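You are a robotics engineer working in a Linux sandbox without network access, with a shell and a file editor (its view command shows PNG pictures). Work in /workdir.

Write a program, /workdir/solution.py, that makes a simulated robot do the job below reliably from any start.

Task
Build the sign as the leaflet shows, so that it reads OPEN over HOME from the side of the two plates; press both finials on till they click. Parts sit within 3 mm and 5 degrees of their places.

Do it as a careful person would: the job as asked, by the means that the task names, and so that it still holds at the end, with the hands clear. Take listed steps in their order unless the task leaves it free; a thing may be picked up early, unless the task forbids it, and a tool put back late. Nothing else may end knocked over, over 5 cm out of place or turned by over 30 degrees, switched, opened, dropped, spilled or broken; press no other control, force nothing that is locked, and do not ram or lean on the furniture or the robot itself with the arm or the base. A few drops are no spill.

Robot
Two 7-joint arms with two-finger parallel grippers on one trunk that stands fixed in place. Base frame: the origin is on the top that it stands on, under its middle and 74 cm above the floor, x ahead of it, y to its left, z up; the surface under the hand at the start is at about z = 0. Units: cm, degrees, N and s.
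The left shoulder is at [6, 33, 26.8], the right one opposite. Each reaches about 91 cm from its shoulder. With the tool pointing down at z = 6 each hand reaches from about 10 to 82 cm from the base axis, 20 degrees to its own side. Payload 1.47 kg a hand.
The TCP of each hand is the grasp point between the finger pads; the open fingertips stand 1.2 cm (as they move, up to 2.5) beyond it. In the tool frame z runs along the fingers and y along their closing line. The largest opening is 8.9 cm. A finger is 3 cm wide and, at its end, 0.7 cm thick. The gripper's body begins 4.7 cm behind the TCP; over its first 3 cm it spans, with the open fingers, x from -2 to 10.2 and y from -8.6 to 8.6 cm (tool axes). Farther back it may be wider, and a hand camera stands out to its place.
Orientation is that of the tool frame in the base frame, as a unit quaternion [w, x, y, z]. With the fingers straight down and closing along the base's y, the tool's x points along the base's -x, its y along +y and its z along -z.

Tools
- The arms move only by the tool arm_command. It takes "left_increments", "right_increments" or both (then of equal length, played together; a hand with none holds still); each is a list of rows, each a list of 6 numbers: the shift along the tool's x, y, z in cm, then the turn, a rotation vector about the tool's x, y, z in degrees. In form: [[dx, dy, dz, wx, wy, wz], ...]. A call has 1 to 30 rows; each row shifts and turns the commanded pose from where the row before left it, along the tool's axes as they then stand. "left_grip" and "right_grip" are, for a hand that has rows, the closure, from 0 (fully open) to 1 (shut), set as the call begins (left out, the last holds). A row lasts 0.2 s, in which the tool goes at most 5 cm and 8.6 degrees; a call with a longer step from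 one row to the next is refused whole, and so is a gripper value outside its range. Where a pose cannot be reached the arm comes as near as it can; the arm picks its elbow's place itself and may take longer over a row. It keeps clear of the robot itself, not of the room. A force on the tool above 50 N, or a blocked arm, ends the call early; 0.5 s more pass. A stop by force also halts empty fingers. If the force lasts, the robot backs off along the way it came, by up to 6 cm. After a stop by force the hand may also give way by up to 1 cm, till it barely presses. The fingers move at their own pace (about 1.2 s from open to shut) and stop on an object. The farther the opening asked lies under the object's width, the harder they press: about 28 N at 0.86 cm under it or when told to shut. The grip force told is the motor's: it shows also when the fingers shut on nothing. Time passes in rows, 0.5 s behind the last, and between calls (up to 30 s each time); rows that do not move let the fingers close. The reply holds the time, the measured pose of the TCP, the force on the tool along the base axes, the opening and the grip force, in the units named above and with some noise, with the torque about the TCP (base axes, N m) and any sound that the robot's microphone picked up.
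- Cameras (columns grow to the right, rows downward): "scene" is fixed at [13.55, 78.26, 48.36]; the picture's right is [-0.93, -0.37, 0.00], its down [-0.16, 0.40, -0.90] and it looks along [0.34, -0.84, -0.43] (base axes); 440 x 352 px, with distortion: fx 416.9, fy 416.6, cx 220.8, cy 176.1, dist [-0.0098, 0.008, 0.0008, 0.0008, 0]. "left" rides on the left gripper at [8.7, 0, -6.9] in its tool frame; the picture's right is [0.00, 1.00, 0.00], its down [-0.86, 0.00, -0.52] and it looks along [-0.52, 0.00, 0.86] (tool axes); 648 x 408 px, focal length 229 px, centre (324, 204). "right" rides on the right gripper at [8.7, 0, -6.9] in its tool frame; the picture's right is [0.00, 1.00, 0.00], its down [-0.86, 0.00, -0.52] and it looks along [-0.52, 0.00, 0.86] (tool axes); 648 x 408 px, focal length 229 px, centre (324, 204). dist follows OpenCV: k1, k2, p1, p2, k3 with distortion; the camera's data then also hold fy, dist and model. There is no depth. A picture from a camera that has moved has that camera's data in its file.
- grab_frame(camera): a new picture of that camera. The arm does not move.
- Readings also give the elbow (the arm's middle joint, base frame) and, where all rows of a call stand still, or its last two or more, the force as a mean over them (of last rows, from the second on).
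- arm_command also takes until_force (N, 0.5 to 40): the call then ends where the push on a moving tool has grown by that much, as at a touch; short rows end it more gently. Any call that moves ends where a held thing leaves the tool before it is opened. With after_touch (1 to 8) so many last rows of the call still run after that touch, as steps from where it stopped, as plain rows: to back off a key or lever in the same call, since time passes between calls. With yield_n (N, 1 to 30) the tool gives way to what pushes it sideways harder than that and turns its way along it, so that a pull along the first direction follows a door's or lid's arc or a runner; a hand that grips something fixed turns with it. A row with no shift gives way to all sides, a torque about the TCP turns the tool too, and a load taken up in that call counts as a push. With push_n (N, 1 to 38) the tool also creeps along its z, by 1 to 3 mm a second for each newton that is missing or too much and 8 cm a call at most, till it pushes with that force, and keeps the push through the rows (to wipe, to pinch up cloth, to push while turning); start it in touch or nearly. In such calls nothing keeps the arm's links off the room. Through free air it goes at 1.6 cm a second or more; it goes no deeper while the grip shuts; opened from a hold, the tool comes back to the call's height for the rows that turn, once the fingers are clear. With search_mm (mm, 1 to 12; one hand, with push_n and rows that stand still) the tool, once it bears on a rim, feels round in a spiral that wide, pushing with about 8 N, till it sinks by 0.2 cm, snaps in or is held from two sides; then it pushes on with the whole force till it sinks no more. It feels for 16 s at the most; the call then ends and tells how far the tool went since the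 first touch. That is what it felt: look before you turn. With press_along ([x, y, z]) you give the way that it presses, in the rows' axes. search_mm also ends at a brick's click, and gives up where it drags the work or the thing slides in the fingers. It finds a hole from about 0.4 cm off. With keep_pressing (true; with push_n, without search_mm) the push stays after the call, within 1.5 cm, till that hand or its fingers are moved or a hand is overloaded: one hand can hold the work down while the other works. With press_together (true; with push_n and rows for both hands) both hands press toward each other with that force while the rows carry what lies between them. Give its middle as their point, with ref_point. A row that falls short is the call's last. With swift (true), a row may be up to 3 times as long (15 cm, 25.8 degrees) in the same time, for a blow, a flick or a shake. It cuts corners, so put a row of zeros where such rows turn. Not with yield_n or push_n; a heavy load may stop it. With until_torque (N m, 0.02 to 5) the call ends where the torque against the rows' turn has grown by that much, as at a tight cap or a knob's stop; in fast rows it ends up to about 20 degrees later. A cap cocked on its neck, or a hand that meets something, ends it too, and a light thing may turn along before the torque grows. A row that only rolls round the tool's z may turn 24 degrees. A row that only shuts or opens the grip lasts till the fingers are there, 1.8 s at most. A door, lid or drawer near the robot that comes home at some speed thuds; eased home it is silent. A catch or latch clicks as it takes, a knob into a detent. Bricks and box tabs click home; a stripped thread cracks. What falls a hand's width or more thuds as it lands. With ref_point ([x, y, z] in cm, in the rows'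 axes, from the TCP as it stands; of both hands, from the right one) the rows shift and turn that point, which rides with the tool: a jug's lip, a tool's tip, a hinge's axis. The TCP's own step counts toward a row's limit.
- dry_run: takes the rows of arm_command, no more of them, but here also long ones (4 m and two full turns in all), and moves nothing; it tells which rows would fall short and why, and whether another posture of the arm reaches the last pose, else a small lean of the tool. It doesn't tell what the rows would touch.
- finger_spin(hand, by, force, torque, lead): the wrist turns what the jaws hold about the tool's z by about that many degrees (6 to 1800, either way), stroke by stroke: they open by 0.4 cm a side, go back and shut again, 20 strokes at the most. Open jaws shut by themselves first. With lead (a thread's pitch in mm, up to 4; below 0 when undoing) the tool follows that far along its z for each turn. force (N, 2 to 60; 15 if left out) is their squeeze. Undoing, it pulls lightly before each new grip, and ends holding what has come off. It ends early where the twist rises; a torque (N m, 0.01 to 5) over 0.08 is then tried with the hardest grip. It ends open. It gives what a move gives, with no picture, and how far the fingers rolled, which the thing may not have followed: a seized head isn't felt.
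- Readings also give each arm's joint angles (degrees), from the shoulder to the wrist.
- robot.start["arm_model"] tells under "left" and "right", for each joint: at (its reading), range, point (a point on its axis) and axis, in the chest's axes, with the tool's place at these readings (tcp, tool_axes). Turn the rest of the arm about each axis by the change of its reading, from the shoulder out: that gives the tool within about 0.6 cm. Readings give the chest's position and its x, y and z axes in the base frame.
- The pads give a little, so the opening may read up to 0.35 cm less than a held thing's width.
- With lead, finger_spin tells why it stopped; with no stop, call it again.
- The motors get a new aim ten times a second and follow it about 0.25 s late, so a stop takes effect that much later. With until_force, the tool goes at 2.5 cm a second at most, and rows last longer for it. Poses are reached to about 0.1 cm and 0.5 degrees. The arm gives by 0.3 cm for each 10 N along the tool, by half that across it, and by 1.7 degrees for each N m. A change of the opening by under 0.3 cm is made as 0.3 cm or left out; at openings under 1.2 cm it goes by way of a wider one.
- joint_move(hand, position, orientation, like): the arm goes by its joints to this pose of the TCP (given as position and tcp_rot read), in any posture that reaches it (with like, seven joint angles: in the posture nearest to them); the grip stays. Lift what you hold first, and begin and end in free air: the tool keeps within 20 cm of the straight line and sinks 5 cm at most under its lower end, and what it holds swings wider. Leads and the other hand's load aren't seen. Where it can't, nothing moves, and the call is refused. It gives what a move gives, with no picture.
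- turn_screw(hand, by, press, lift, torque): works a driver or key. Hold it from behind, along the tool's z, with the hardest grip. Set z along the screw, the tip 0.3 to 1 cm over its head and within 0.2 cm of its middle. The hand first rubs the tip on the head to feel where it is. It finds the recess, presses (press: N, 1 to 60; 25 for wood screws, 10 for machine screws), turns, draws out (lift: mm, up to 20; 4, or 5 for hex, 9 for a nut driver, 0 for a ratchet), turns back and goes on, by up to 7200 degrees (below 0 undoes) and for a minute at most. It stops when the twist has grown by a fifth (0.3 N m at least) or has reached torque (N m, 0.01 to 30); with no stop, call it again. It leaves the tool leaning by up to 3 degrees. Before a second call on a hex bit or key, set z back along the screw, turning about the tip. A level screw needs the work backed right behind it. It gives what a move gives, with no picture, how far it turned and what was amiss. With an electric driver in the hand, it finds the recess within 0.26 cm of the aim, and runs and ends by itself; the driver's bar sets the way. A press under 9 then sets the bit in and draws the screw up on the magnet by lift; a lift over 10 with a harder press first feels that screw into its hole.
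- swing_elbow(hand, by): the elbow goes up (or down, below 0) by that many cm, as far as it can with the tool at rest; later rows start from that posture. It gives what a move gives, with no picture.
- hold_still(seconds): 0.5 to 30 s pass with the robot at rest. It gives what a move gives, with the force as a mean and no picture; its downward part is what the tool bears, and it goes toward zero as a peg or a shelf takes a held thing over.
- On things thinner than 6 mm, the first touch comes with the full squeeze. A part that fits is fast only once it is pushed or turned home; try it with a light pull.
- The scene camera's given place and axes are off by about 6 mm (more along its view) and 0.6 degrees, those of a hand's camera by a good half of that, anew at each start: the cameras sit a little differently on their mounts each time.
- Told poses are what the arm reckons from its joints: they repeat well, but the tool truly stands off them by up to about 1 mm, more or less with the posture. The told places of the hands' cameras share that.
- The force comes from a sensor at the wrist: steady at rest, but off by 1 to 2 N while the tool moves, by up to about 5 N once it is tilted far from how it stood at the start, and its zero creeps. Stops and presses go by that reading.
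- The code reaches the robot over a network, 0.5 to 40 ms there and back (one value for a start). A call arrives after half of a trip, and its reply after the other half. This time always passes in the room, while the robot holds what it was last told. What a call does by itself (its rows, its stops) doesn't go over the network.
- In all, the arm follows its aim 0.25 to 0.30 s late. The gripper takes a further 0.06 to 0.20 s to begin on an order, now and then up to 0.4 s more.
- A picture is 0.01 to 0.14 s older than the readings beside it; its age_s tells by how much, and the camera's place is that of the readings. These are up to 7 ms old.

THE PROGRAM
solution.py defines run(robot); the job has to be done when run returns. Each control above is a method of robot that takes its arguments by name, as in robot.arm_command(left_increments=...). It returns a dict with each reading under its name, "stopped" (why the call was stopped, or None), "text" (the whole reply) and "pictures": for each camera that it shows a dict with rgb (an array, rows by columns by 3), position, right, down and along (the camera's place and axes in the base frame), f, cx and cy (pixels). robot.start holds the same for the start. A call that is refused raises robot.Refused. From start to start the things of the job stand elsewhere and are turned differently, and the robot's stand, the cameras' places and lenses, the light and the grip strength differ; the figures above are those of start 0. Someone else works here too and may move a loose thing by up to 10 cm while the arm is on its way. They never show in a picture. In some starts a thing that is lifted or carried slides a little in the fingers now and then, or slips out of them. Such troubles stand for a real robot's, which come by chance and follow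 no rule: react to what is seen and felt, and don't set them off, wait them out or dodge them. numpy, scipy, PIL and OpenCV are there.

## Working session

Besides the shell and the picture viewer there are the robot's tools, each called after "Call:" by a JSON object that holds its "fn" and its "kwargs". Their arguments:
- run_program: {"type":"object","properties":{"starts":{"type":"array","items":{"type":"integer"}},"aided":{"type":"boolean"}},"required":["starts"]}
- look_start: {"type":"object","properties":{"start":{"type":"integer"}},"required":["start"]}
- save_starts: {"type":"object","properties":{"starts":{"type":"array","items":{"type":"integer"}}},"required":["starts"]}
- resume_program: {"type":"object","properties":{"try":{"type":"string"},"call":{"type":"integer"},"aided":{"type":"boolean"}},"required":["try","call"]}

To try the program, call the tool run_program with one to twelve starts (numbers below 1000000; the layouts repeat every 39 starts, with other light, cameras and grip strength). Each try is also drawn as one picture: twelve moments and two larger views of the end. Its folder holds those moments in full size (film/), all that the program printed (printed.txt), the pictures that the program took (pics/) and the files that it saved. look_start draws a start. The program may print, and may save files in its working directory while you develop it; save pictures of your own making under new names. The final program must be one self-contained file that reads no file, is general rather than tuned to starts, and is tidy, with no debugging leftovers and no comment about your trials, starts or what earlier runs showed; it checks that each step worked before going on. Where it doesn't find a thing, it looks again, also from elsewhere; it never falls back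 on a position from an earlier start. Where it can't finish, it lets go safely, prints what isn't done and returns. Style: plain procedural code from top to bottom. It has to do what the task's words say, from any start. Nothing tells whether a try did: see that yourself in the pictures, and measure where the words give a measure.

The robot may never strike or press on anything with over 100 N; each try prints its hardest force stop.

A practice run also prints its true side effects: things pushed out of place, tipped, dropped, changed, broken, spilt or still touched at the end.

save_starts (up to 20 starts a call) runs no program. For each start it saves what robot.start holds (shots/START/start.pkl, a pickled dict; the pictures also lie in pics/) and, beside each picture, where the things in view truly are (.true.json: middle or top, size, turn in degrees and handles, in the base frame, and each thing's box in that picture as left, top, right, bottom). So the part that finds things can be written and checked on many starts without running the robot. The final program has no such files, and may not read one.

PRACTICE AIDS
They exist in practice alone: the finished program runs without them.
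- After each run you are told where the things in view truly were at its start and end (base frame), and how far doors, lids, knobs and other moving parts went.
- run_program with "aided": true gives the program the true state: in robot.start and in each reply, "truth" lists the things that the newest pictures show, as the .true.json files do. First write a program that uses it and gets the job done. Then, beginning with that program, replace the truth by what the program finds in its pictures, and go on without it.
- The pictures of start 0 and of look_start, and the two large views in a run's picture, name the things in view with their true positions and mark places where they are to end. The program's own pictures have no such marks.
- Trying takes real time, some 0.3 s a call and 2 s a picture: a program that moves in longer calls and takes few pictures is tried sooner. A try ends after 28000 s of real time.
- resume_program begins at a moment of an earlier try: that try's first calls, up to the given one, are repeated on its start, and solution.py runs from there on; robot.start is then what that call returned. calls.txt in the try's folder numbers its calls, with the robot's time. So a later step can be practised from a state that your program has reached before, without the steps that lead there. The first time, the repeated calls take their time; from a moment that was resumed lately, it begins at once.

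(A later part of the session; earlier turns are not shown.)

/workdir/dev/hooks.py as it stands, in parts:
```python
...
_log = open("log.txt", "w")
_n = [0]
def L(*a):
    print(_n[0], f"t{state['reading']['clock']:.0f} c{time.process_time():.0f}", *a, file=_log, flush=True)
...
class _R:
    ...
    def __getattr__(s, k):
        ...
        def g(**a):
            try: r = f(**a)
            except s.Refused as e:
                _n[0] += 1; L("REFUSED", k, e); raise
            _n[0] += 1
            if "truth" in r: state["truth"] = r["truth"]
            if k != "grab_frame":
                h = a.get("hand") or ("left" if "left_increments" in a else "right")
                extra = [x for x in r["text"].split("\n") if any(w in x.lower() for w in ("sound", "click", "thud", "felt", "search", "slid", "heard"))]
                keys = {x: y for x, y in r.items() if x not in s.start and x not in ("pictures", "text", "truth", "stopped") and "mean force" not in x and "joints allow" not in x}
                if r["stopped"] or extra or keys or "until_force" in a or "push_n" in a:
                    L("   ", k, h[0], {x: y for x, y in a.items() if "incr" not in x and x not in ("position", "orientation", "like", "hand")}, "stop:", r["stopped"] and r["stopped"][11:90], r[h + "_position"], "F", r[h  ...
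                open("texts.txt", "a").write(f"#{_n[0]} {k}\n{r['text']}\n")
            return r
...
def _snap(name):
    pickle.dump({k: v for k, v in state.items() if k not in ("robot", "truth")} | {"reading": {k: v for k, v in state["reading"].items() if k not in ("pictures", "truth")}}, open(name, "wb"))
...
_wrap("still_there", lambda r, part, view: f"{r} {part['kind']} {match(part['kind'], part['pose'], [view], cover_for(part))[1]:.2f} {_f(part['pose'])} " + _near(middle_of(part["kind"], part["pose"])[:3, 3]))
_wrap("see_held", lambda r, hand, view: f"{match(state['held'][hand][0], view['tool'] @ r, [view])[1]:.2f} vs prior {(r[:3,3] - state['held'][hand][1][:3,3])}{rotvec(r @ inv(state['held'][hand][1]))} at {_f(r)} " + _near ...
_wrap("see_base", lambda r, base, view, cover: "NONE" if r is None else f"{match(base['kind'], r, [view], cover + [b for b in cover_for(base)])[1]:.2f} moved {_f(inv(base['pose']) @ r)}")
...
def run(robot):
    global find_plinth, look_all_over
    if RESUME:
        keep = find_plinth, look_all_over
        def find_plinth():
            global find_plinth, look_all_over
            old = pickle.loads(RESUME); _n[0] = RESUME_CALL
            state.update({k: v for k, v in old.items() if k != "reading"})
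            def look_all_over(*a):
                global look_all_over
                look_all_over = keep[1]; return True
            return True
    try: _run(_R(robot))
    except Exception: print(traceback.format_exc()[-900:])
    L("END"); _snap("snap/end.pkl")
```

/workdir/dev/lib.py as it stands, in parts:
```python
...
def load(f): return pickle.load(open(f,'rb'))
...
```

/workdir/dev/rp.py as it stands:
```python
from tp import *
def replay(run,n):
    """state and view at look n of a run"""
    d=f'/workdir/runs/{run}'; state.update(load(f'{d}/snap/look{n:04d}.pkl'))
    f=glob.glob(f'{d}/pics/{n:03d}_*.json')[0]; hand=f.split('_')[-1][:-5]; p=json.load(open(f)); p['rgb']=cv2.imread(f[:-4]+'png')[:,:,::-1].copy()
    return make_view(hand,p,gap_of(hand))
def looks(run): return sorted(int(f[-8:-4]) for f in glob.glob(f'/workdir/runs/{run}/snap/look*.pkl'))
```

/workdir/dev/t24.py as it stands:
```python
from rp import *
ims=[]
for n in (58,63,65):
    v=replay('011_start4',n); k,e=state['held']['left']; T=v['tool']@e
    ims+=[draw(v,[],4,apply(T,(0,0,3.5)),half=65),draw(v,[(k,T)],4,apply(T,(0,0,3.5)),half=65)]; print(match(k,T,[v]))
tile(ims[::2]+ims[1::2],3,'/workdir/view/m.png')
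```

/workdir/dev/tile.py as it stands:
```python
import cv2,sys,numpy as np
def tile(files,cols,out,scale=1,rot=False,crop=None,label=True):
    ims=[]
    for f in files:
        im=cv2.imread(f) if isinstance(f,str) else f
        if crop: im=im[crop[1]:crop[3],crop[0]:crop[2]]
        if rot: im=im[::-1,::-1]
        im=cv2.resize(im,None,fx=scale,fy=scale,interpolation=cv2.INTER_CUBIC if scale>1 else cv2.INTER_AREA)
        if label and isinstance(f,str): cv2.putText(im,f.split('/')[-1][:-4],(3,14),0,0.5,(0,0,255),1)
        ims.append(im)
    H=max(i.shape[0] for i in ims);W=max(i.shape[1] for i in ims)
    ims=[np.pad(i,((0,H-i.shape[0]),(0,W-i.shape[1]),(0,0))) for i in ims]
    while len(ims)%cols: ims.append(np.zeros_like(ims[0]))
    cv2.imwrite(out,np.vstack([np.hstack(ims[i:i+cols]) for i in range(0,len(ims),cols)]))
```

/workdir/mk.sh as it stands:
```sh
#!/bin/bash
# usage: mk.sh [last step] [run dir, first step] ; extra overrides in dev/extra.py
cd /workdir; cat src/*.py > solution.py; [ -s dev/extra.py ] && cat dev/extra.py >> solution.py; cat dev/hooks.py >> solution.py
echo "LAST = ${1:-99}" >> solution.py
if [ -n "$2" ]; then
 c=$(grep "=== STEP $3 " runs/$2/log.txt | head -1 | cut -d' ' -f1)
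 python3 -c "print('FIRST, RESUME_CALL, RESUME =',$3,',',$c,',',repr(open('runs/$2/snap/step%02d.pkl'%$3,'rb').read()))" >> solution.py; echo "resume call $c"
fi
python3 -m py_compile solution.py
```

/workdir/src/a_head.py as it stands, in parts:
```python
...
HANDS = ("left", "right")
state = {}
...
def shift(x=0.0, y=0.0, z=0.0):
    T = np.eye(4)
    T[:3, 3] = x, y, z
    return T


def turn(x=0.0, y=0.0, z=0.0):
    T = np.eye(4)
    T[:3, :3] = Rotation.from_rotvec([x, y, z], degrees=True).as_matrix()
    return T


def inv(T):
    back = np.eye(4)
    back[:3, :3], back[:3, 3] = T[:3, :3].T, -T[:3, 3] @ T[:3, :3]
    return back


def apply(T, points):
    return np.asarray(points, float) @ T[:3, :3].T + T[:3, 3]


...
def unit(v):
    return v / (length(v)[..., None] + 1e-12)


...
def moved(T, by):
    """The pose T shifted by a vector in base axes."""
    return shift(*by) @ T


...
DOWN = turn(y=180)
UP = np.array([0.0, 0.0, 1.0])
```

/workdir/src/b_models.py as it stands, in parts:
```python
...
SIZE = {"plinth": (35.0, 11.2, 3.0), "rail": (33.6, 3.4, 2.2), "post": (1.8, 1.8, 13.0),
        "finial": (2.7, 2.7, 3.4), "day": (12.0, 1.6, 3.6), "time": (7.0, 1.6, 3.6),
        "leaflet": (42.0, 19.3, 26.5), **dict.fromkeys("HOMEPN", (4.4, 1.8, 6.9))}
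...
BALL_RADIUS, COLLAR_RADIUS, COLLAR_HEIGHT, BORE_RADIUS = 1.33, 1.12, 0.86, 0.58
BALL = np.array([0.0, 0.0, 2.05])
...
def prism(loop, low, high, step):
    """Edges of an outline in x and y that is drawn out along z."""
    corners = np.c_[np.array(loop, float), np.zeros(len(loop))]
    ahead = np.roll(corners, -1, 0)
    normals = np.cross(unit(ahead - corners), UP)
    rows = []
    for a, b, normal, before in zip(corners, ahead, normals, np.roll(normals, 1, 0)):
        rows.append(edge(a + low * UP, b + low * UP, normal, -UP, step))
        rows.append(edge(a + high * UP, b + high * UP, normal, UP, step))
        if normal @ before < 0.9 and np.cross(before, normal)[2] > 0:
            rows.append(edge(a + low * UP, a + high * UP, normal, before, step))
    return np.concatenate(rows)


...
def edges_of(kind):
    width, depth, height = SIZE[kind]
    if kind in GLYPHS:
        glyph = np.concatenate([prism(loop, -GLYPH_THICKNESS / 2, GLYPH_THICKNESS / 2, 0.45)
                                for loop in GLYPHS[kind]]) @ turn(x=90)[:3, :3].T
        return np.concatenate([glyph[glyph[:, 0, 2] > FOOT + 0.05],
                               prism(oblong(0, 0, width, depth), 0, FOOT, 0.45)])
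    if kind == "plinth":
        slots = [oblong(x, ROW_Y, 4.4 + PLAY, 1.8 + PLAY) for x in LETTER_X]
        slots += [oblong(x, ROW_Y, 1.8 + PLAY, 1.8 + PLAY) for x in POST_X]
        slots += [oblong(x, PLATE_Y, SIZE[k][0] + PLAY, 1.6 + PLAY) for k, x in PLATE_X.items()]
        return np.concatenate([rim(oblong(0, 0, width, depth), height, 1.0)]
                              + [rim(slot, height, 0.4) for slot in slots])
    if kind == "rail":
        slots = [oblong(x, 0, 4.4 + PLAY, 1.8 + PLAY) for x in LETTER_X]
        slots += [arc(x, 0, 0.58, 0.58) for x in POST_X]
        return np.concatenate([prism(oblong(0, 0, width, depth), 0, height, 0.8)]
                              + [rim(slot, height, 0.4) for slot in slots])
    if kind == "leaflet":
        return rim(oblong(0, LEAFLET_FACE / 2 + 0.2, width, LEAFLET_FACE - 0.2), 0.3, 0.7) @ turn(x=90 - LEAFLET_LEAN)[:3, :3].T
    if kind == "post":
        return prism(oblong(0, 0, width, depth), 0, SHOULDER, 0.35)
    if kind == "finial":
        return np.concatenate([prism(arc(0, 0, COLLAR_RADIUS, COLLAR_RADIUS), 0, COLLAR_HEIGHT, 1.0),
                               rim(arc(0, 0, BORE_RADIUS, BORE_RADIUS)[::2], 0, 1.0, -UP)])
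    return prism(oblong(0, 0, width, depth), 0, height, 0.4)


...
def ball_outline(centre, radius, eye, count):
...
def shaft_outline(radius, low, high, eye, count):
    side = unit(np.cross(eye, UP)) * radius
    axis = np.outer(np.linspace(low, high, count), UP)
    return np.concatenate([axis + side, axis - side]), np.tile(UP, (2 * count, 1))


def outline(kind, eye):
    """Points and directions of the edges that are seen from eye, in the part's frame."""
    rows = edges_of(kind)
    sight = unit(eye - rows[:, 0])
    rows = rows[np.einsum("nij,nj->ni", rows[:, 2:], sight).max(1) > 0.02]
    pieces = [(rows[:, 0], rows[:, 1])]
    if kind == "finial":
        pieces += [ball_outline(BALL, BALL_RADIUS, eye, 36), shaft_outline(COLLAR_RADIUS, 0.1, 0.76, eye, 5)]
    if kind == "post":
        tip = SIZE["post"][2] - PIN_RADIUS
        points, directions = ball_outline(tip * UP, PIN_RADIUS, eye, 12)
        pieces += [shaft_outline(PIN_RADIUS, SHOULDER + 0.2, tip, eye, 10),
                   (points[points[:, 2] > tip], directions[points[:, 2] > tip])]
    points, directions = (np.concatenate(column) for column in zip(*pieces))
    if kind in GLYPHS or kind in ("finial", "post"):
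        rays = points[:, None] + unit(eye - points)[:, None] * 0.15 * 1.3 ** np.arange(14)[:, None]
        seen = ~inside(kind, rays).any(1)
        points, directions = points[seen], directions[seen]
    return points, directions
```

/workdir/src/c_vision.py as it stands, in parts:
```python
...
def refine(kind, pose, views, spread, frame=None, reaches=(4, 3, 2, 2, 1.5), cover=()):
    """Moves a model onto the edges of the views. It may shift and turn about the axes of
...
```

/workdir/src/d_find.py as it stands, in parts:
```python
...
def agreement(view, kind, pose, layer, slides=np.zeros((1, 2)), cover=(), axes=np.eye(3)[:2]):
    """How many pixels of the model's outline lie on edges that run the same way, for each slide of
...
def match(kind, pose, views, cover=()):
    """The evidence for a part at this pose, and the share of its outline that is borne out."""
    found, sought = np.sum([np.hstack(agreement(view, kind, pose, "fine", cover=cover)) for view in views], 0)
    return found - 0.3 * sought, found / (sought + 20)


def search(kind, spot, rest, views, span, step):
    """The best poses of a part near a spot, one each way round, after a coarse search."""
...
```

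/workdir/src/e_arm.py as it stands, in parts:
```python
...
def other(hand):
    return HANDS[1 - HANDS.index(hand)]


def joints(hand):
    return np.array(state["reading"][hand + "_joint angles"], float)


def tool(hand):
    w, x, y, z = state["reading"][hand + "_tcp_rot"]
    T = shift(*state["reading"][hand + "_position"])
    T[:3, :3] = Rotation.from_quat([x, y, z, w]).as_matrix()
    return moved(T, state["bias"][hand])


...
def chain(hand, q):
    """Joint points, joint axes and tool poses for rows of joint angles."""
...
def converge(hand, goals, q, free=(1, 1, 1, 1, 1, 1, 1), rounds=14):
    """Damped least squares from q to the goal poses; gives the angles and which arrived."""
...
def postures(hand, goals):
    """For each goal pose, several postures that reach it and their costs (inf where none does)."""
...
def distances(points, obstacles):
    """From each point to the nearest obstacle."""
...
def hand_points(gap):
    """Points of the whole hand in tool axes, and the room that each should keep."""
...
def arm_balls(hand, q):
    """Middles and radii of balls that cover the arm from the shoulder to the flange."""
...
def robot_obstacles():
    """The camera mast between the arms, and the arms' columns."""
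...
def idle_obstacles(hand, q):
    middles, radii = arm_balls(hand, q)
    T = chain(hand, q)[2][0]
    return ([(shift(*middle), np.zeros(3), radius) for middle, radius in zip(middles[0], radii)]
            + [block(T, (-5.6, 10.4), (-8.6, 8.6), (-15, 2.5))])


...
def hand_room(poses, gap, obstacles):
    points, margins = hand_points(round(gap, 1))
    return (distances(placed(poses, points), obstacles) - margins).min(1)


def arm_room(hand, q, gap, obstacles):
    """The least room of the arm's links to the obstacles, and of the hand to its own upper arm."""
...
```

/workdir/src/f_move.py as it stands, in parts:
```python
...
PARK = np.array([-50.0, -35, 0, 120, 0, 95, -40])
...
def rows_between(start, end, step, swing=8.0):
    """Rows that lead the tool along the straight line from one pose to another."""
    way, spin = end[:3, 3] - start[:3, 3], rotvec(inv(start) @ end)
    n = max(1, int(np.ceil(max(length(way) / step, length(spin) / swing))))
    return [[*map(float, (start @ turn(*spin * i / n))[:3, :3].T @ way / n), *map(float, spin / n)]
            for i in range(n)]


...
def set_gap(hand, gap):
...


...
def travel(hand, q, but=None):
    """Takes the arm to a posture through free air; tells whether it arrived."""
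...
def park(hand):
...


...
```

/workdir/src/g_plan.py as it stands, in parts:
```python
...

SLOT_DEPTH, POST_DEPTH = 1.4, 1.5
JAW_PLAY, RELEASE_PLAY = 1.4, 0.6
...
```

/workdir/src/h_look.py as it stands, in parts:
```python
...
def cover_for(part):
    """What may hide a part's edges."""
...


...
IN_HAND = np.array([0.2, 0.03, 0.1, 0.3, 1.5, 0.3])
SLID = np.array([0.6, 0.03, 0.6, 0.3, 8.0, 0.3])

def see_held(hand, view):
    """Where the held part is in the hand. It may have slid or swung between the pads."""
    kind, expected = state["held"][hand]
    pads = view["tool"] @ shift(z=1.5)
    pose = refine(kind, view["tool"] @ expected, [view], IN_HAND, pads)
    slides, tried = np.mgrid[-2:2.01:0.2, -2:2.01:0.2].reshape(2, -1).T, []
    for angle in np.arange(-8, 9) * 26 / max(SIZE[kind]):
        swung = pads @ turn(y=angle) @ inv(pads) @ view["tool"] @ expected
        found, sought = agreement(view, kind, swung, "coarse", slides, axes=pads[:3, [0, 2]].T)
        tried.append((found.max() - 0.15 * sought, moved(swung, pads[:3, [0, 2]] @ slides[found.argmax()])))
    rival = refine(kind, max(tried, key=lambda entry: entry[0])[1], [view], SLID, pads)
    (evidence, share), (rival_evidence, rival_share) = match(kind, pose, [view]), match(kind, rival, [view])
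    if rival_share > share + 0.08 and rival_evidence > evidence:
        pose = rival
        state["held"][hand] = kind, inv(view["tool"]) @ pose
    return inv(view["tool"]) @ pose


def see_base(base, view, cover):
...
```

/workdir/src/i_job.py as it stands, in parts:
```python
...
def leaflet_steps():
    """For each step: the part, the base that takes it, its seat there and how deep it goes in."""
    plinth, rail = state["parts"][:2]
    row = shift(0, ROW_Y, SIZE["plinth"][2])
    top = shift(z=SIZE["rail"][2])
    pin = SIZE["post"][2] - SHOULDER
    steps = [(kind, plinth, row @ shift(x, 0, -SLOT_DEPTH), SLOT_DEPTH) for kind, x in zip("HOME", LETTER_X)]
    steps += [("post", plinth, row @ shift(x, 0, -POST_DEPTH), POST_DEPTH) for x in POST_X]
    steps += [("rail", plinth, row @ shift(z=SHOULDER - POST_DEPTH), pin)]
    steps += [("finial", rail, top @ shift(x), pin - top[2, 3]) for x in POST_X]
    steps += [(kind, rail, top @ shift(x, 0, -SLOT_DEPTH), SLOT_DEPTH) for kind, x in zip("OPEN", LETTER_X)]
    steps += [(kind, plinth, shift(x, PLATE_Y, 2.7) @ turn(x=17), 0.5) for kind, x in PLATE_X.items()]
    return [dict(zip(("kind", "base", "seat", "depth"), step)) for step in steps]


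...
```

View /workdir/view/m.png

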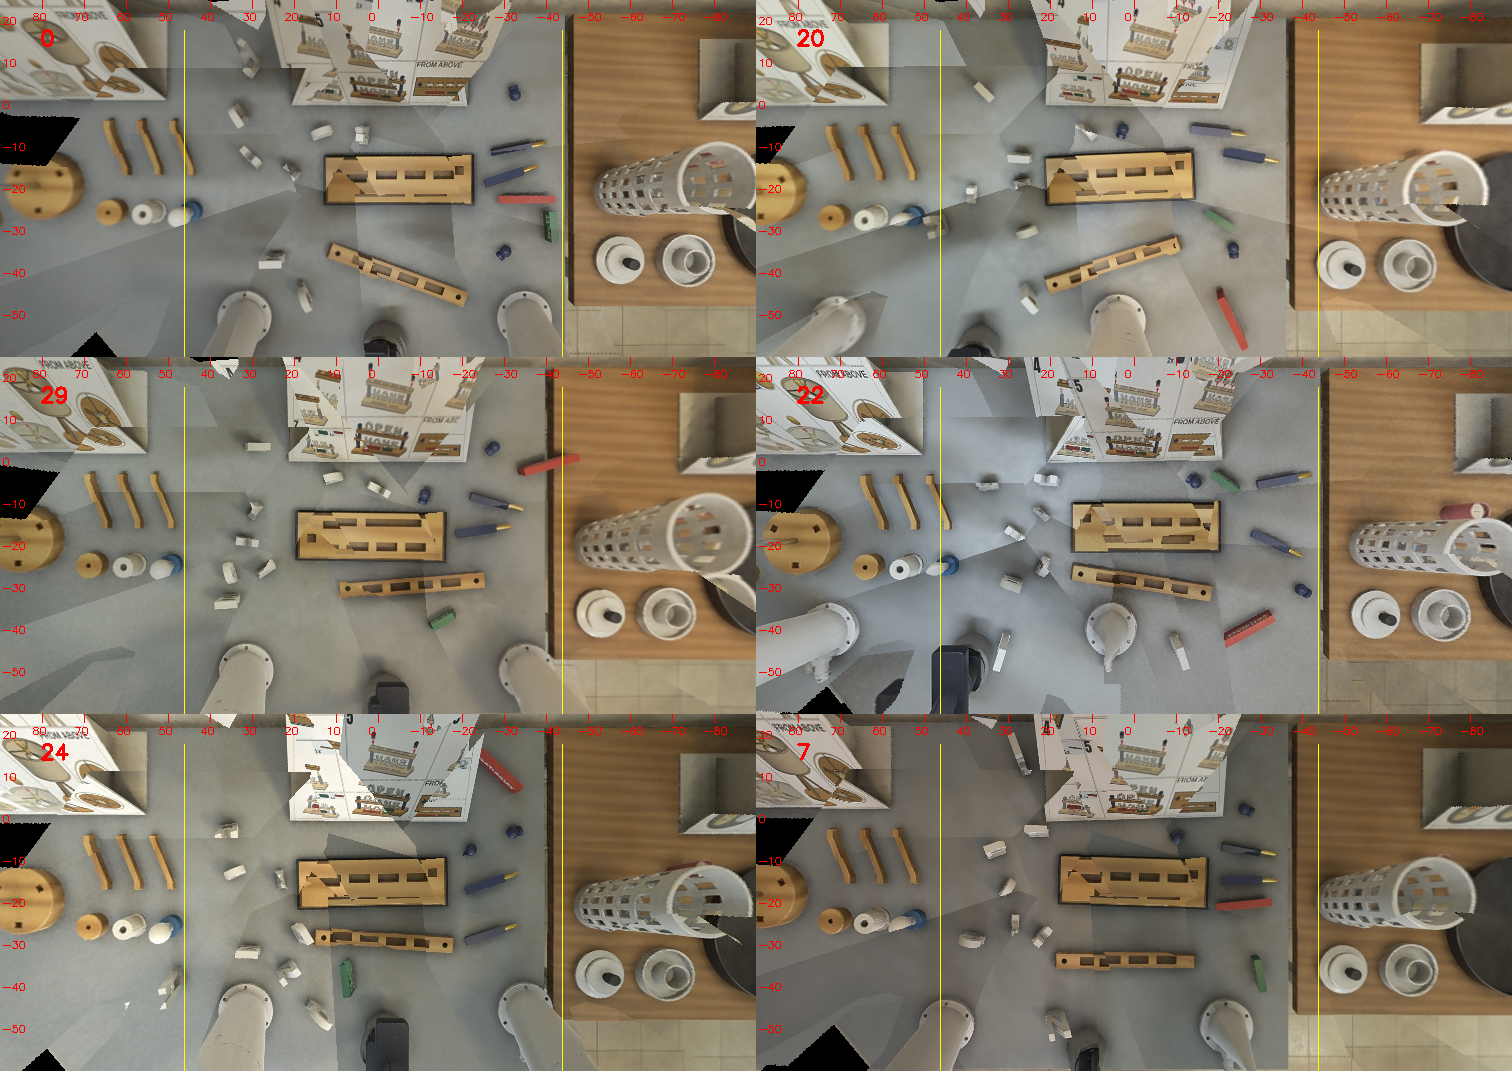

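```bash
cd /workdir/runs/011_start4; ls pics | grep png | tr '\n' ' '; echo; ls snap | tr '\n' ' ' | cut -c1-500; echo; sed -n '26,40p' calls.txt | tr '\n' ';'; echo; awk '/^#89 /,/^#90 /' texts.txt | tail -8 | cut -c1-600;  awk '/^#137 /,/^#138 /' texts.txt | tail -5 | cut -c1-600
```

```text
000_left.png 000_right.png 000_scene.png 004_left.png 006_left.png 009_left.png 011_left.png 014_left.png 016_left.png 020_right.png 022_right.png 025_right.png 027_right.png 029_right.png 032_right.png 040_left.png 042_left.png 047_left.png 050_left.png 052_left.png 054_left.png 060_left.png 064_left.png 066_left.png 071_left.png 074_left.png 076_left.png 079_left.png 085_left.png 088_left.png 090_left.png 095_left.png 098_left.png 101_left.png 103_left.png 110_left.png 117_right.png 120_right.png 124_right.png 128_right.png 130_right.png 132_right.png 138_right.png 141_right.png 143_right.png 148_right.png 154_right.png 156_right.png 158_right.png 165_right.png 172_right.png 174_right.png 178_right.png 180_right.png 183_right.png 185_right.png 189_right.png 191_right.png 195_right.png 198_right.png 200_right.png 203_right.png 210_right.png 215_left.png 217_left.png 222_left.png 225_left.png 227_left.png 229_left.png 235_left.png 
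end.pkl look0003.pkl look0005.pkl look0007.pkl look0009.pkl look0011.pkl look0013.pkl look0016.pkl look0018.pkl look0020.pkl look0022.pkl look0024.pkl look0026.pkl look0032.pkl look0034.pkl look0038.pkl look0040.pkl look0042.pkl look0044.pkl look0049.pkl look0052.pkl look0054.pkl look0058.pkl look0061.pkl look0063.pkl look0065.pkl look0070.pkl look0073.pkl look0075.pkl look0079.pkl look0082.pkl look0084.pkl look0086.pkl look0092.pkl look0098.pkl look0100.pkl look0104.pkl look0107.pkl look0109.pk

26 40.5 s grab_frame;27 73.3 s joint_move;28 75.0 s arm_command;29 77.7 s joint_move;30 80.1 s joint_move;31 81.9 s joint_move;32 81.9 s grab_frame;33 83.4 s arm_command;34 83.4 s grab_frame;35 85.5 s arm_command;36 86.9 s arm_command;37 89.4 s arm_command;38 89.5 s grab_frame;39 92.2 s joint_move;40 92.2 s grab_frame;
right_joint angles: [-49.1, -35.2, -0.6, 120.2, -0.4, 94.7, 60.9]
right_elbow: [-2.32, -23.49, 53.83]
left joints allow a turn about the tool's z of: [170.0, -250.0]
the left tool went since the first touch: [-0.08, 0.02, -1.49]
chest position: [-0.01, -0.0, 26.79]
chest axes: [[1.0, 0.0, 0.0], [0.0, 1.0, 0.0], [0.0, 0.0, 1.0]]
stopped in row 2 (left hand): it sank and bears again, or is held from two sides; the commanded pose is now the measured one
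#90 arm_command
right joints allow a turn about the tool's z of: [30.0, -320.0]
the right tool went since the first touch: [-0.08, 0.01, -0.08]
chest position: [-0.01, -0.0, 26.79]
chest axes: [[1.0, 0.0, 0.0001], [0.0, 1.0, 0.0], [-0.0001, 0.0, 1.0]]
#138 arm_command
```

```bash
cd /workdir/dev; python3 - <<'E'
s=open('rp.py').read()
s=s.replace("f=glob.glob(f'{d}/pics/{n:03d}_*.json')[0];","f=sorted(glob.glob(f'{d}/pics/*.json'),key=lambda f:int(f.split('/')[-1].split('_')[0]))[-len(looks(run)):][looks(run).index(n)];")
open('rp.py','w').write(s)
E
python3 t24.py
```

```text
(13.692955944374589, 0.34666794437172166)
(52.25532836612118, 0.5805996949279739)
(42.346820738250806, 0.5204915016498932)
```

View /workdir/view/m.png

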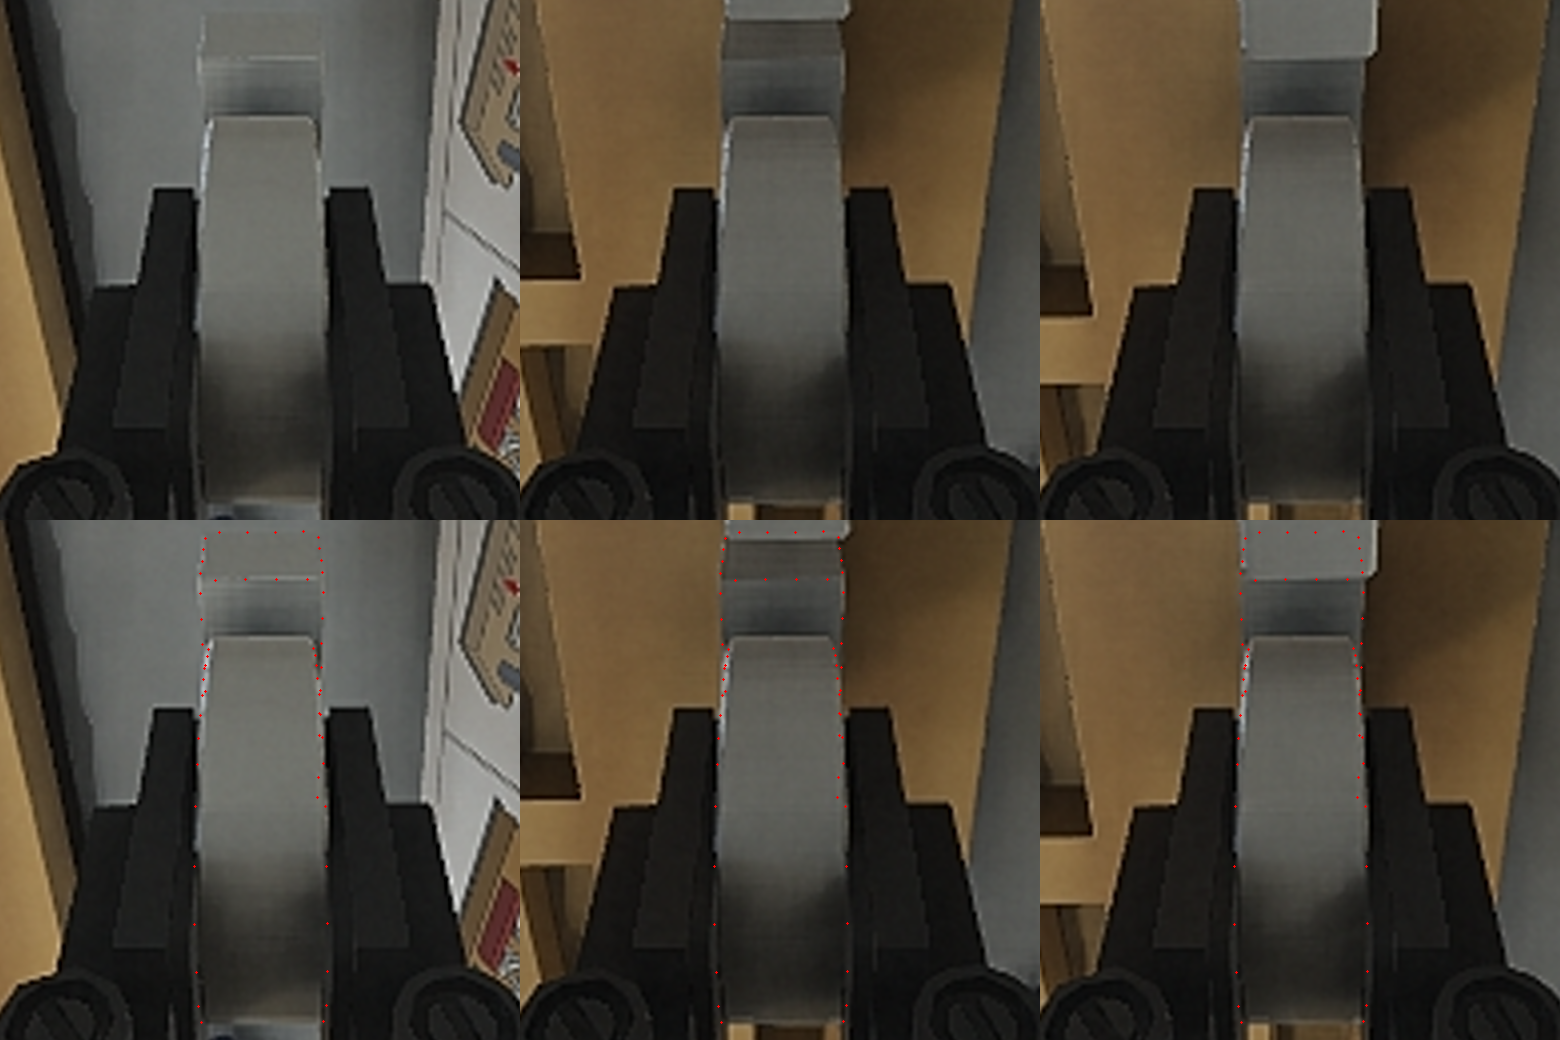

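```bash
cd /workdir; cat > dev/ed.py <<'E'
def sub(f,a,b):
    f='/workdir/'+f; s=open(f).read(); assert s.count(a)==1,(f,a,s.count(a)); open(f,'w').write(s.replace(a,b))
def func(f,name,new):
    """replace a top-level function"""
    import re
    f='/workdir/'+f; s=open(f).read(); m=re.search(r'^def '+name+r'\(.*?(?=^\S|\Z)',s,re.S|re.M); assert m,name
    old=m.group(0); tail=old[len(old.rstrip('\n')):]
    open(f,'w').write(s[:m.start()]+(new.strip('\n')+tail if new else '')+s[m.end():])
E
cd dev; python3 - <<'E'
from ed import *
sub('src/b_models.py','if normal @ before < 0.9 and np.cross(before, normal)[2] > 0:','if np.cross(before, normal)[2] > 0.01:')
sub('src/b_models.py','''    sight = unit(eye - rows[:, 0])
    rows = rows[np.einsum("nij,nj->ni", rows[:, 2:], sight).max(1) > 0.02]
''','''    facing = np.einsum("nij,nj->ni", rows[:, 2:], unit(eye - rows[:, 0]))
    rounded = abs((rows[:, 2] * rows[:, 3]).sum(1) - 0.95) < 0.045
    rows = rows[np.where(rounded, facing.prod(1) < 0, facing.max(1) > 0.02)]
''')
sub('src/b_models.py','''[ball_outline(BALL, BALL_RADIUS, eye, 36), shaft_outline(COLLAR_RADIUS, 0.1, 0.76, eye, 5)]''','''[ball_outline(BALL, BALL_RADIUS, eye, 36)]''')
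sub('src/b_models.py','0, COLLAR_HEIGHT, 1.0),','0, COLLAR_HEIGHT, 0.3),')
sub('src/g_plan.py','SLOT_DEPTH, POST_DEPTH = 1.4, 1.5','SLOT_DEPTH = 1.6')
s=open('/workdir/src/i_job.py').read().replace('POST_DEPTH','SLOT_DEPTH'); open('/workdir/src/i_job.py','w').write(s)
s=open('t20.py').read().replace('POST_DEPTH','SLOT_DEPTH'); open('t20.py','w').write(s)
func('src/h_look.py','see_held','''
def see_held(hand, view):
    """Where the held part is in the hand. It may have slid or swung between the pads."""
    kind, expected = state["held"][hand]
    pads, cover = view["tool"] @ shift(z=1.5), cover_for(None)
    pose = refine(kind, view["tool"] @ expected, [view], IN_HAND, pads, cover=cover)
    slides, tried = np.mgrid[-2:2.01:0.2, -2:2.01:0.2].reshape(2, -1).T, []
    for angle in np.arange(-8, 9) * 26 / max(SIZE[kind]):
        swung = pads @ turn(y=angle) @ inv(pads) @ view["tool"] @ expected
        found, sought = agreement(view, kind, swung, "coarse", slides, cover, pads[:3, [0, 2]].T)
        tried.append((found.max() - 0.15 * sought, moved(swung, pads[:3, [0, 2]] @ slides[found.argmax()])))
    rival = refine(kind, max(tried, key=lambda entry: entry[0])[1], [view], SLID, pads, cover=cover)
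    (evidence, share), (rival_evidence, rival_share) = (match(kind, each, [view], cover) for each in (pose, rival))
    if rival_share > share + 0.08 and rival_evidence > evidence + 25:
        pose = rival
        state["held"][hand] = kind, inv(view["tool"]) @ pose
    return inv(view["tool"]) @ pose
''')
sub('dev/hooks.py','''            _n[0] += 1
            if "truth"''','''            _n[0] += 1
            if k != "dry_run": _calls.append((k, a, {x: y for x, y in r.items() if x not in ("pictures", "text", "truth")}, {c: {x: y for x, y in p.items() if x != "rgb"} for c, p in r.get("pictures", {}).items()}))
            if k == "dry_run": return r
            if "truth"''')
sub('dev/hooks.py','_n = [0]\n','_n = [0]; _calls = []\n')
sub('dev/hooks.py','_snap("snap/end.pkl")','_snap("snap/end.pkl"); pickle.dump(_calls, open("calls.pkl", "wb"))')
E
cat > extra.py <<'E'


def run(robot):
    state.update(robot=robot, reading=robot.start, arm_model=robot.start["arm_model"], chest=np.array(robot.start["chest position"]), leaflet=shift(57,0,0)@turn(z=-90), sides=(-44, 46),
                 parts=[], seated=[], held={}, camera_error=dict.fromkeys(HANDS, np.eye(4)), bias=dict.fromkeys(HANDS, np.zeros(3)))
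    out=[]
    for hand,targets in (("left",[((6,33),0),((6,33),-50),((6,33),-90),((0,0),0),((0,0),50),((0,0),90)]),("right",[((6,33),-10),((6,33),-60)])):
        park(other(hand)); set_gap(hand,2.8)
        for (c,az) in targets:
          for yaw in (0,90,180,270):
            d=np.array([np.cos(np.radians(az)),np.sin(np.radians(az)),0])
            A=shift(*(np.array([*c,6.2])+d*24))@turn(z=az+yaw)@DOWN
            q,cost=postures(hand,moved(A,UP*17)[None])
            if not np.isfinite(cost.min()) or not travel(hand,q[0,cost.argmin()]): continue
            rows=rows_between(tool(hand),A,99,99)+rows_between(A,moved(A,-d*20),0.7)[:29]
            r=robot.dry_run(**{hand+"_increments":rows})
            out.append((hand,c,az,yaw,joints(hand),A,d,r))
    pickle.dump(out,open("probe.pkl","wb"))
E
/workdir/mk.sh; : > extra.py
```

```text
(no output)
```

Call:
{"fn": "run_program", "kwargs": {"starts": [8]}}

```text
start 8: the program ran to its end; ended at 132 s after 73 calls; force stops 0; side effects: none; picture: runs/012_start8/film.png
truly, at the start (base frame, cm): sign plinth middle [43.8, 0.2, 1.5], turned -100.0 degrees; letter rail middle [23.7, -1.2, 1.1], turned -91.0 degrees; block letter middle [19.6, 35.1, 3.4], turned -74.0 degrees; block letter middle [19.7, 47.9, 3.4], turned -127.0 degrees; block letter middle [34.2, 24.2, 3.4], turned 130.0 degrees; block letter middle [7.8, 23.9, 3.4], turned -74.0 degrees; block letter middle [24.2, 28.3, 3.4], turned -12.0 degrees; block letter middle [35.9, 38.5, 3.4], turned -116.0 degrees; block letter middle [45.9, 29.5, 3.4], turned 8.0 degrees; block letter middle [45.9, 38.0, 3.4], turned -62.0 degrees; sign post middle [41.8, -28.3, 0.9], turned 97.0 degrees; sign post middle [50.9, -28.1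, 0.9], turned 85.0 degrees; day plate middle [30.2, -29.9, 1.8], turned -96.0 degrees; time plate middle [10.7, -16.7, 1.8], turned 170.0 degrees; ball finial middle [65.0, -33.0, 1.3], turned -126.0 degrees; ball finial middle [24.4, -21.8, 1.3], turned -128.0 degrees
truly, at the end (base frame, cm): sign plinth middle [43.8, 0.2, 1.5], turned -100.0 degrees; letter rail middle [23.7, -1.2, 1.1], turned -91.0 degrees; block letter middle [19.6, 35.1, 3.4], turned -74.0 degrees; block letter middle [19.7, 47.9, 3.4], turned -127.0 degrees; block letter middle [34.2, 24.2, 3.4], turned 130.0 degrees; block letter middle [7.8, 23.9, 3.4], turned -74.0 degrees; block letter middle [24.2, 28.3, 3.4], turned -12.0 degrees; block letter middle [35.9, 38.5, 3.4], turned -116.0 degrees; block letter middle [45.9, 29.5, 3.4], turned 8.0 degrees; block letter middle [45.9, 38.0, 3.4], turned -62.0 degrees; sign post middle [41.8, -28.3, 0.9], turned 97.0 degrees; sign post middle [50.9, -28.1, 0.9], turned 85.0 degrees; day plate middle [30.2, -29.9, 1.8], turned -96.0 degrees; time plate middle [10.7, -16.7, 1.8], turned 170.0 degrees; ball finial middle [65.0, -33.0, 1.3], turned -126.0 degrees; ball finial middle [24.4, -21.8, 1.3], turned -128.0 degrees
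```

```bash
cd /workdir/dev; cat ../runs/012_start8/log.txt | cut -c1-200 | head; python3 - <<'E'
from lib import *
P=load('/workdir/runs/012_start8/probe.pkl')
for i,(hand,c,az,yaw,q,A,d,r) in enumerate(P):
    if i<2: print({k:v for k,v in r.items() if k!='text'})
    print(hand[0],c,az,yaw,r['text'].replace('\n',' | ')[:230])
E
```

```text
50 t90 c3 REFUSED joint_move it found no way there; nothing moved
50 t90 c3 travel FAILED left [117.  -80.7   2.6 156.4   2.5 104.3 118.1] -> [123.66 -86.65   0.   165.7   -0.   100.94 123.65]
52 t96 c4 REFUSED joint_move it found no way there; nothing moved
52 t96 c4 travel FAILED left [ 124.4  -80.7   -0.5  156.5   -0.3  104.2 -145.7] -> [ 123.7   -86.64    0.    165.7    -0.    100.94 -146.31]
54 t98 c4 REFUSED joint_move it found no way there; nothing moved
54 t98 c4 travel FAILED left [121.  -80.7   1.  156.4   1.1 104.3 -58.6] -> [123.69 -86.62   0.   165.7   -0.   100.92 -56.31]
67 t120 c4 REFUSED joint_move it found no way there; nothing moved
67 t120 c4 travel FAILED right [ 68.5  42.1   1.1  56.   -0.9  81.7 -10.5] -> [ 75.14  -0.4    0.   116.75   0.    63.64 -44.86]
73 t132 c4 END
{'stopped': None, 'left hand would fall short': "row 7, 8, 9, 10, 11, 12, 13, 14, 15, 16, 17, 18, 19, 20, 21, 22, 23, 24, 25, 26, 27, 28, 29, 30 (row 7: the arm would meet the robot's body; short by 0.7 cm and 0.0 degrees; no clear posture reaches the last pose from here)", 'pictures': {}}
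l (6, 33) 0 0 left hand would fall short: row 7, 8, 9, 10, 11, 12, 13, 14, 15, 16, 17, 18, 19, 20, 21, 22, 23, 24, 25, 26, 27, 28, 29, 30 (row 7: the arm would meet the robot's body; short by 0.7 cm and 0.0 degrees; no clear posture reaches the
{'stopped': None, 'left hand would fall short': 'row 13, 14, 15, 16, 17, 18, 19, 20, 21, 22, 23, 24, 25, 26, 27, 28, 29, 30 (row 13: joint 2, 4 at its end (1 is at the shoulder); short by 0.6 cm and 0.0 degrees; no clear posture reaches the last pose from here)', 'pictures': {}}
l (6, 33) 0 90 left hand would fall short: row 13, 14, 15, 16, 17, 18, 19, 20, 21, 22, 23, 24, 25, 26, 27, 28, 29, 30 (row 13: joint 2, 4 at its end (1 is at the shoulder); short by 0.6 cm and 0.0 degrees; no clear posture reaches the last pose 
l (6, 33) 0 180 left hand would fall short: row 13, 14, 15, 16, 17, 18, 19, 20, 21, 22, 23, 24, 25, 26, 27, 28, 29, 30 (row 13: joint 2, 4 at its end (1 is at the shoulder); short by 0.7 cm and 0.0 degrees; no clear posture reaches the last pose 
l (6, 33) 0 270 left hand would fall short: row 13, 14, 15, 16, 17, 18, 19, 20, 21, 22, 23, 24, 25, 26, 27, 28, 29, 30 (row 13: joint 2, 4 at its end (1 is at the shoulder); short by 0.6 cm and 0.0 degrees; no clear posture reaches the last pose 
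l (6, 33) -50 0 left hand would fall short: row 7, 8, 9, 10, 11, 12, 13, 14, 15, 16, 17, 18, 19, 20, 21, 22, 23, 24, 25, 26, 27, 28, 29, 30 (row 7: the arm would meet the robot's body; short by 0.4 cm and 0.0 degrees; no clear posture reaches the
l (6, 33) -50 90 left hand would fall short: row 13, 14, 15, 16, 17, 18, 19, 20, 21, 22, 23, 24, 25, 26, 27, 28, 29, 30 (row 13: joint 2, 4 at its end (1 is at the shoulder); short by 0.6 cm and 0.0 degrees; no clear posture reaches the last pose 
l (6, 33) -50 180 left hand would fall short: row 13, 14, 15, 16, 17, 18, 19, 20, 21, 22, 23, 24, 25, 26, 27, 28, 29, 30 (row 13: joint 2, 4 at its end (1 is at the shoulder); short by 0.6 cm and 0.0 degrees; no clear posture reaches the last pose 
l (6, 33) -50 270 left hand would fall short: row 13, 14, 15, 16, 17, 18, 19, 20, 21, 22, 23, 24, 25, 26, 27, 28, 29, 30 (row 13: joint 2, 4 at its end (1 is at the shoulder); short by 0.6 cm and 0.0 degrees; no clear posture reaches the last pose 
l (6, 33) -90 0 left hand would fall short: row 7, 8, 9, 10, 11, 12, 13, 14, 15, 16, 17, 18, 19, 20, 21, 22, 23, 24, 25, 26, 27, 28, 29, 30 (row 7: the arm would meet the robot's body; short by 0.7 cm and 0.0 degrees; no clear posture reaches the
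l (6, 33) -90 90 left hand would fall short: row 13, 14, 15, 16, 17, 18, 19, 20, 21, 22, 23, 24, 25, 26, 27, 28, 29, 30 (row 13: joint 2, 4 at its end (1 is at the shoulder); short by 0.6 cm and 0.0 degrees; no clear posture reaches the last pose 
l (6, 33) -90 180 left hand would fall short: row 13, 14, 15, 16, 17, 18, 19, 20, 21, 22, 23, 24, 25, 26, 27, 28, 29, 30 (row 13: joint 2, 4 at its end (1 is at the shoulder); short by 0.7 cm and 0.0 degrees; no clear posture reaches the last pose 
l (6, 33) -90 270 left hand would fall short: row 13, 14, 15, 16, 17, 18, 19, 20, 21, 22, 23, 24, 25, 26, 27, 28, 29, 30 (row 13: joint 2, 4 at its end (1 is at the shoulder); short by 0.6 cm and 0.0 degrees; no clear posture reaches the last pose 
l (0, 0) 0 0 left hand would fall short: row 20, 21, 22, 23, 24, 25, 26, 27, 28, 29, 30 (row 20: the arm would meet the robot's body; short by 0.6 cm and 0.0 degrees; no clear posture reaches the last pose from here)
l (0, 0) 0 90 left hand would fall short: row 24, 25, 26, 27, 28, 29, 30 (row 24: the arm would meet the robot's body; short by 0.3 cm and 0.0 degrees; no clear posture reaches the last pose from here)
l (0, 0) 0 180 left hand would fall short: row 27, 28, 29, 30 (row 27: the arm would meet the robot's body; short by 0.8 cm and 0.0 degrees; no clear posture reaches the last pose from here)
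l (0, 0) 0 270 left hand would fall short: row 25, 26, 27, 28, 29, 30 (row 25: the arm would meet the robot's body; short by 0.9 cm and 0.0 degrees; no clear posture reaches the last pose from here)
l (0, 0) 50 0 left hand would fall short: row 19, 20, 21, 22, 23, 24, 25, 26, 27, 28, 29, 30 (row 19: the arm would meet the robot's body; short by 0.4 cm and 0.0 degrees; no clear posture reaches the last pose from here)
l (0, 0) 50 90 left hand would fall short: row 23, 24, 25, 26, 27, 28, 29, 30 (row 23: the arm would meet the robot's body; short by 0.4 cm and 0.0 degrees; no clear posture reaches the last pose from here)
l (0, 0) 50 180 left hand would fall short: row 27, 28, 29, 30 (row 27: the arm would meet the robot's body; short by 0.7 cm and 0.0 degrees; no clear posture reaches the last pose from here)
l (0, 0) 50 270 left hand would fall short: row 23, 24, 25, 26, 27, 28, 29, 30 (row 23: the arm would meet the robot's body; short by 0.4 cm and 0.0 degrees; no clear posture reaches the last pose from here)
l (0, 0) 90 0 left hand would fall short: row 1, 2, 3, 4, 5, 6, 7, 8, 9, 10, 11, 12, 13, 14, 15, 16, 17, 18, 19, 20, 21, 22, 23, 24, 25, 26, 27, 28, 29, 30 (row 1: the arm would meet the robot's body; short by 16.8 cm and 0.0 degrees; no clear 
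r (6, 33) -10 0 right hand would fall short: row 11, 12, 13, 14, 15, 16, 17, 18, 19, 20, 21, 22, 23, 24, 25, 26, 27, 28, 29, 30 (row 11: the arm would meet the other arm; short by 0.9 cm and 0.0 degrees; no clear posture reaches the last pose fro
r (6, 33) -10 90 right hand would fall short: row 10, 11, 12, 13, 14, 15, 16, 17, 18, 19, 20, 21, 22, 23, 24, 25, 26, 27, 28, 29, 30 (row 10: the arm would meet the other arm; short by 0.4 cm and 0.0 degrees; no clear posture reaches the last pose
r (6, 33) -10 180 right hand would fall short: row 14, 15, 16, 17, 18, 19, 20, 21, 22, 23, 24, 25, 26, 27, 28, 29, 30 (row 14: the arm would meet the other arm; short by 0.7 cm and 0.0 degrees; no clear posture reaches the last pose from here)
r (6, 33) -10 270 right hand would fall short: row 13, 14, 15, 16, 17, 18, 19, 20, 21, 22, 23, 24, 25, 26, 27, 28, 29, 30 (row 13: the arm would meet the other arm; short by 0.7 cm and 0.0 degrees; no clear posture reaches the last pose from here)
r (6, 33) -60 90 right hand would fall short: row 10, 11, 12, 13, 14, 15, 16, 17, 18, 19, 20, 21, 22, 23, 24, 25, 26, 27, 28, 29, 30 (row 10: the arm would meet the other arm; short by 0.5 cm and 0.0 degrees; no clear posture reaches the last pose
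r (6, 33) -60 180 right hand would fall short: row 10, 11, 12, 13, 14, 15, 16, 17, 18, 19, 20, 21, 22, 23, 24, 25, 26, 27, 28, 29, 30 (row 10: the arm would meet the other arm; short by 0.4 cm and 0.0 degrees; no clear posture reaches the last pose
r (6, 33) -60 270 right hand would fall short: row 10, 11, 12, 13, 14, 15, 16, 17, 18, 19, 20, 21, 22, 23, 24, 25, 26, 27, 28, 29, 30 (row 10: the arm would meet the other arm; short by 0.5 cm and 0.0 degrees; no clear posture reaches the last pose
```

```bash
cd /workdir/dev; cat > t25.py <<'E'
from lib import *
import re
P=load('/workdir/runs/012_start8/probe.pkl'); st=load('/workdir/shots/8/start.pkl'); state.update(arm_model=st['arm_model'],chest=np.array([0,0,26.8]))
print(st['arm_model']['left']['range'])
for i,(hand,c,az,yaw,q,A,d,r) in enumerate(P):
    m=re.search(r'\(row (\d+): ([^;]*); short by ([\d.]+)',r['text']); n=int(m[1])
    if n==1 or 'joint' in m[2] and az: continue
    x=(n-1)*20/29-float(m[3]); T=moved(A,-d*x)
    for k in np.linspace(0,1,6): q,_=converge(hand,moved(A,UP*17*(1-k)-d*x*k)[None],q)
    mid,rad=arm_balls(hand,q); R=robot_obstacles(); I=idle_obstacles(other(hand),PARK)
    pts,mar=hand_points(2.8); hp=apply(T,pts)
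    def near(O): 
        D=np.array([distances(hp,[o])-mar for o in O]); j,k=np.unravel_index(D.argmin(),D.shape); E=np.array([distances(mid[0,4:],[o])-rad[4:] for o in O]); a,b=np.unravel_index(E.argmin(),E.shape)
        return f"hand {D.min():.1f} ob{j} pt{pts[k].round(0)} arm {E.min():.1f} ob{a} ball{b+4}"
    print(hand[0],c,az,yaw,m[2][-12:],f"dist {24-x:.1f}",near(R),'| own',arm_room(hand,q,2.8,[]).round(1), '| idle '+near(I) if hand=='right' else q[0,[1,3]].round())
for hand,q in (('left',[123.66,-86.65,0,165.7,0,100.94,123.65]),('right',[75.14,-0.4,0,116.75,0,63.64,-44.86]),('right',[77.46,39.04,-0.81,79.47,9.99,48.6,146.28]),('right',[79,36,0,62,0,82,99])):
    q=np.array([q]); T=chain(hand,q)[2]; O=robot_obstacles()+idle_obstacles(other(hand),PARK); print(T[0,:3,3],hand_room(T,2.8,O),arm_room(hand,q,2.8,O),arm_room(hand,q,2.8,[]))
E
python3 t25.py
```

```text
[[-175.0, 175.0], [-116.0, 118.0], [-175.0, 175.0], [-3.0, 181.0], [-175.0, 175.0], [-95.0, 178.0], [-175.0, 175.0]]
l (6, 33) 0 0 robot's body dist 20.6 hand 5.0 ob3 pt[10. -0. -9.] arm 3.8 ob3 ball8 | own [3.5] [-48. 178.]
l (6, 33) 0 90 he shoulder) dist 16.3 hand 5.2 ob3 pt[ 1.  6. -5.] arm -0.6 ob3 ball8 | own [-1.9] [-62. 189.]
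l (6, 33) 0 180 he shoulder) dist 16.4 hand 5.6 ob3 pt[ -6.   0. -12.] arm -0.6 ob3 ball8 | own [-1.8] [-61. 188.]
l (6, 33) 0 270 he shoulder) dist 16.3 hand 5.2 ob3 pt[-1. -6. -5.] arm -0.7 ob3 ball8 | own [-1.9] [-62. 189.]
l (6, 33) -50 0 robot's body dist 20.3 hand 4.7 ob3 pt[10. -0. -9.] arm 3.6 ob3 ball8 | own [3.3] [-49. 178.]
l (6, 33) -90 0 robot's body dist 20.6 hand 4.1 ob1 pt[-6. -2. -8.] arm 3.9 ob3 ball8 | own [3.6] [-49. 178.]
l (0, 0) 0 0 robot's body dist 11.5 hand -0.8 ob2 pt[10. -1. -6.] arm 7.3 ob1 ball12 | own [14.7] [ -7. 156.]
l (0, 0) 0 90 robot's body dist 8.4 hand -2.0 ob1 pt[-1.  6. -4.] arm 4.7 ob2 ball12 | own [14.3] [ -8. 157.]
l (0, 0) 0 180 robot's body dist 6.9 hand -1.4 ob1 pt[ 0. -1. -4.] arm 3.2 ob2 ball12 | own [14.3] [ -8. 157.]
l (0, 0) 0 270 robot's body dist 8.3 hand -2.0 ob1 pt[-1. -6. -4.] arm 4.6 ob2 ball12 | own [14.3] [ -8. 157.]
l (0, 0) 50 0 robot's body dist 12.0 hand -0.5 ob2 pt[10. -0. -6.] arm 5.7 ob3 ball8 | own [5.5] [-29. 174.]
l (0, 0) 50 90 robot's body dist 9.2 hand -1.2 ob1 pt[ 2.  5. -5.] arm 4.1 ob2 ball12 | own [7.6] [-25. 170.]
l (0, 0) 50 180 robot's body dist 6.8 hand -1.2 ob1 pt[-2.  5. -5.] arm 1.7 ob2 ball12 | own [9.6] [-21. 166.]
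l (0, 0) 50 270 robot's body dist 9.2 hand -1.2 ob1 pt[-2. -5. -5.] arm 4.1 ob2 ball12 | own [7.5] [-24. 170.]
r (6, 33) -10 0 he other arm dist 18.0 hand 2.4 ob3 pt[10. -0. -9.] arm 9.0 ob3 ball12 | own [21.] | idle hand 7.4 ob0 pt[ 10.   1. -10.] arm 7.9 ob0 ball9
r (6, 33) -10 90 he other arm dist 18.2 hand 7.1 ob3 pt[-1.  6. -5.] arm 3.8 ob2 ball5 | own [21.] | idle hand 9.3 ob0 pt[  0.   4. -15.] arm 6.3 ob0 ball9
r (6, 33) -10 180 he other arm dist 15.7 hand 4.9 ob3 pt[ -6.   0. -10.] arm 6.7 ob3 ball12 | own [21.] | idle hand 7.4 ob0 pt[ -6.   0. -12.] arm 5.9 ob0 ball11
r (6, 33) -10 270 he other arm dist 16.4 hand 5.3 ob3 pt[-1. -6. -5.] arm 7.4 ob3 ball12 | own [21.] | idle hand 7.6 ob0 pt[  0.  -4. -15.] arm 6.6 ob0 ball11
r (6, 33) -60 90 he other arm dist 18.3 hand 7.2 ob3 pt[-1.  6. -5.] arm 9.3 ob3 ball12 | own [21.] | idle hand 9.4 ob0 pt[  0.   4. -15.] arm 8.5 ob0 ball11
r (6, 33) -60 180 he other arm dist 18.2 hand 7.4 ob3 pt[ -6.   0. -12.] arm 9.2 ob3 ball12 | own [21.] | idle hand 9.3 ob0 pt[ -6.   0. -12.] arm 8.4 ob0 ball11
r (6, 33) -60 270 he other arm dist 18.3 hand 7.2 ob3 pt[-1. -6. -5.] arm 9.3 ob3 ball12 | own [21.] | idle hand 9.4 ob0 pt[  0.  -4. -15.] arm 8.5 ob0 ball11
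[-0.003 23.999 23.193] [1.847] [0.316] [0.316]
[18.004 12.217 23.194] [8.013] [10.337] [21.]
[19.628 35.021 14.5  ] [2.82] [5.674] [21.]
[18.229 29.887 25.633] [3.836] [3.02] [21.]
```

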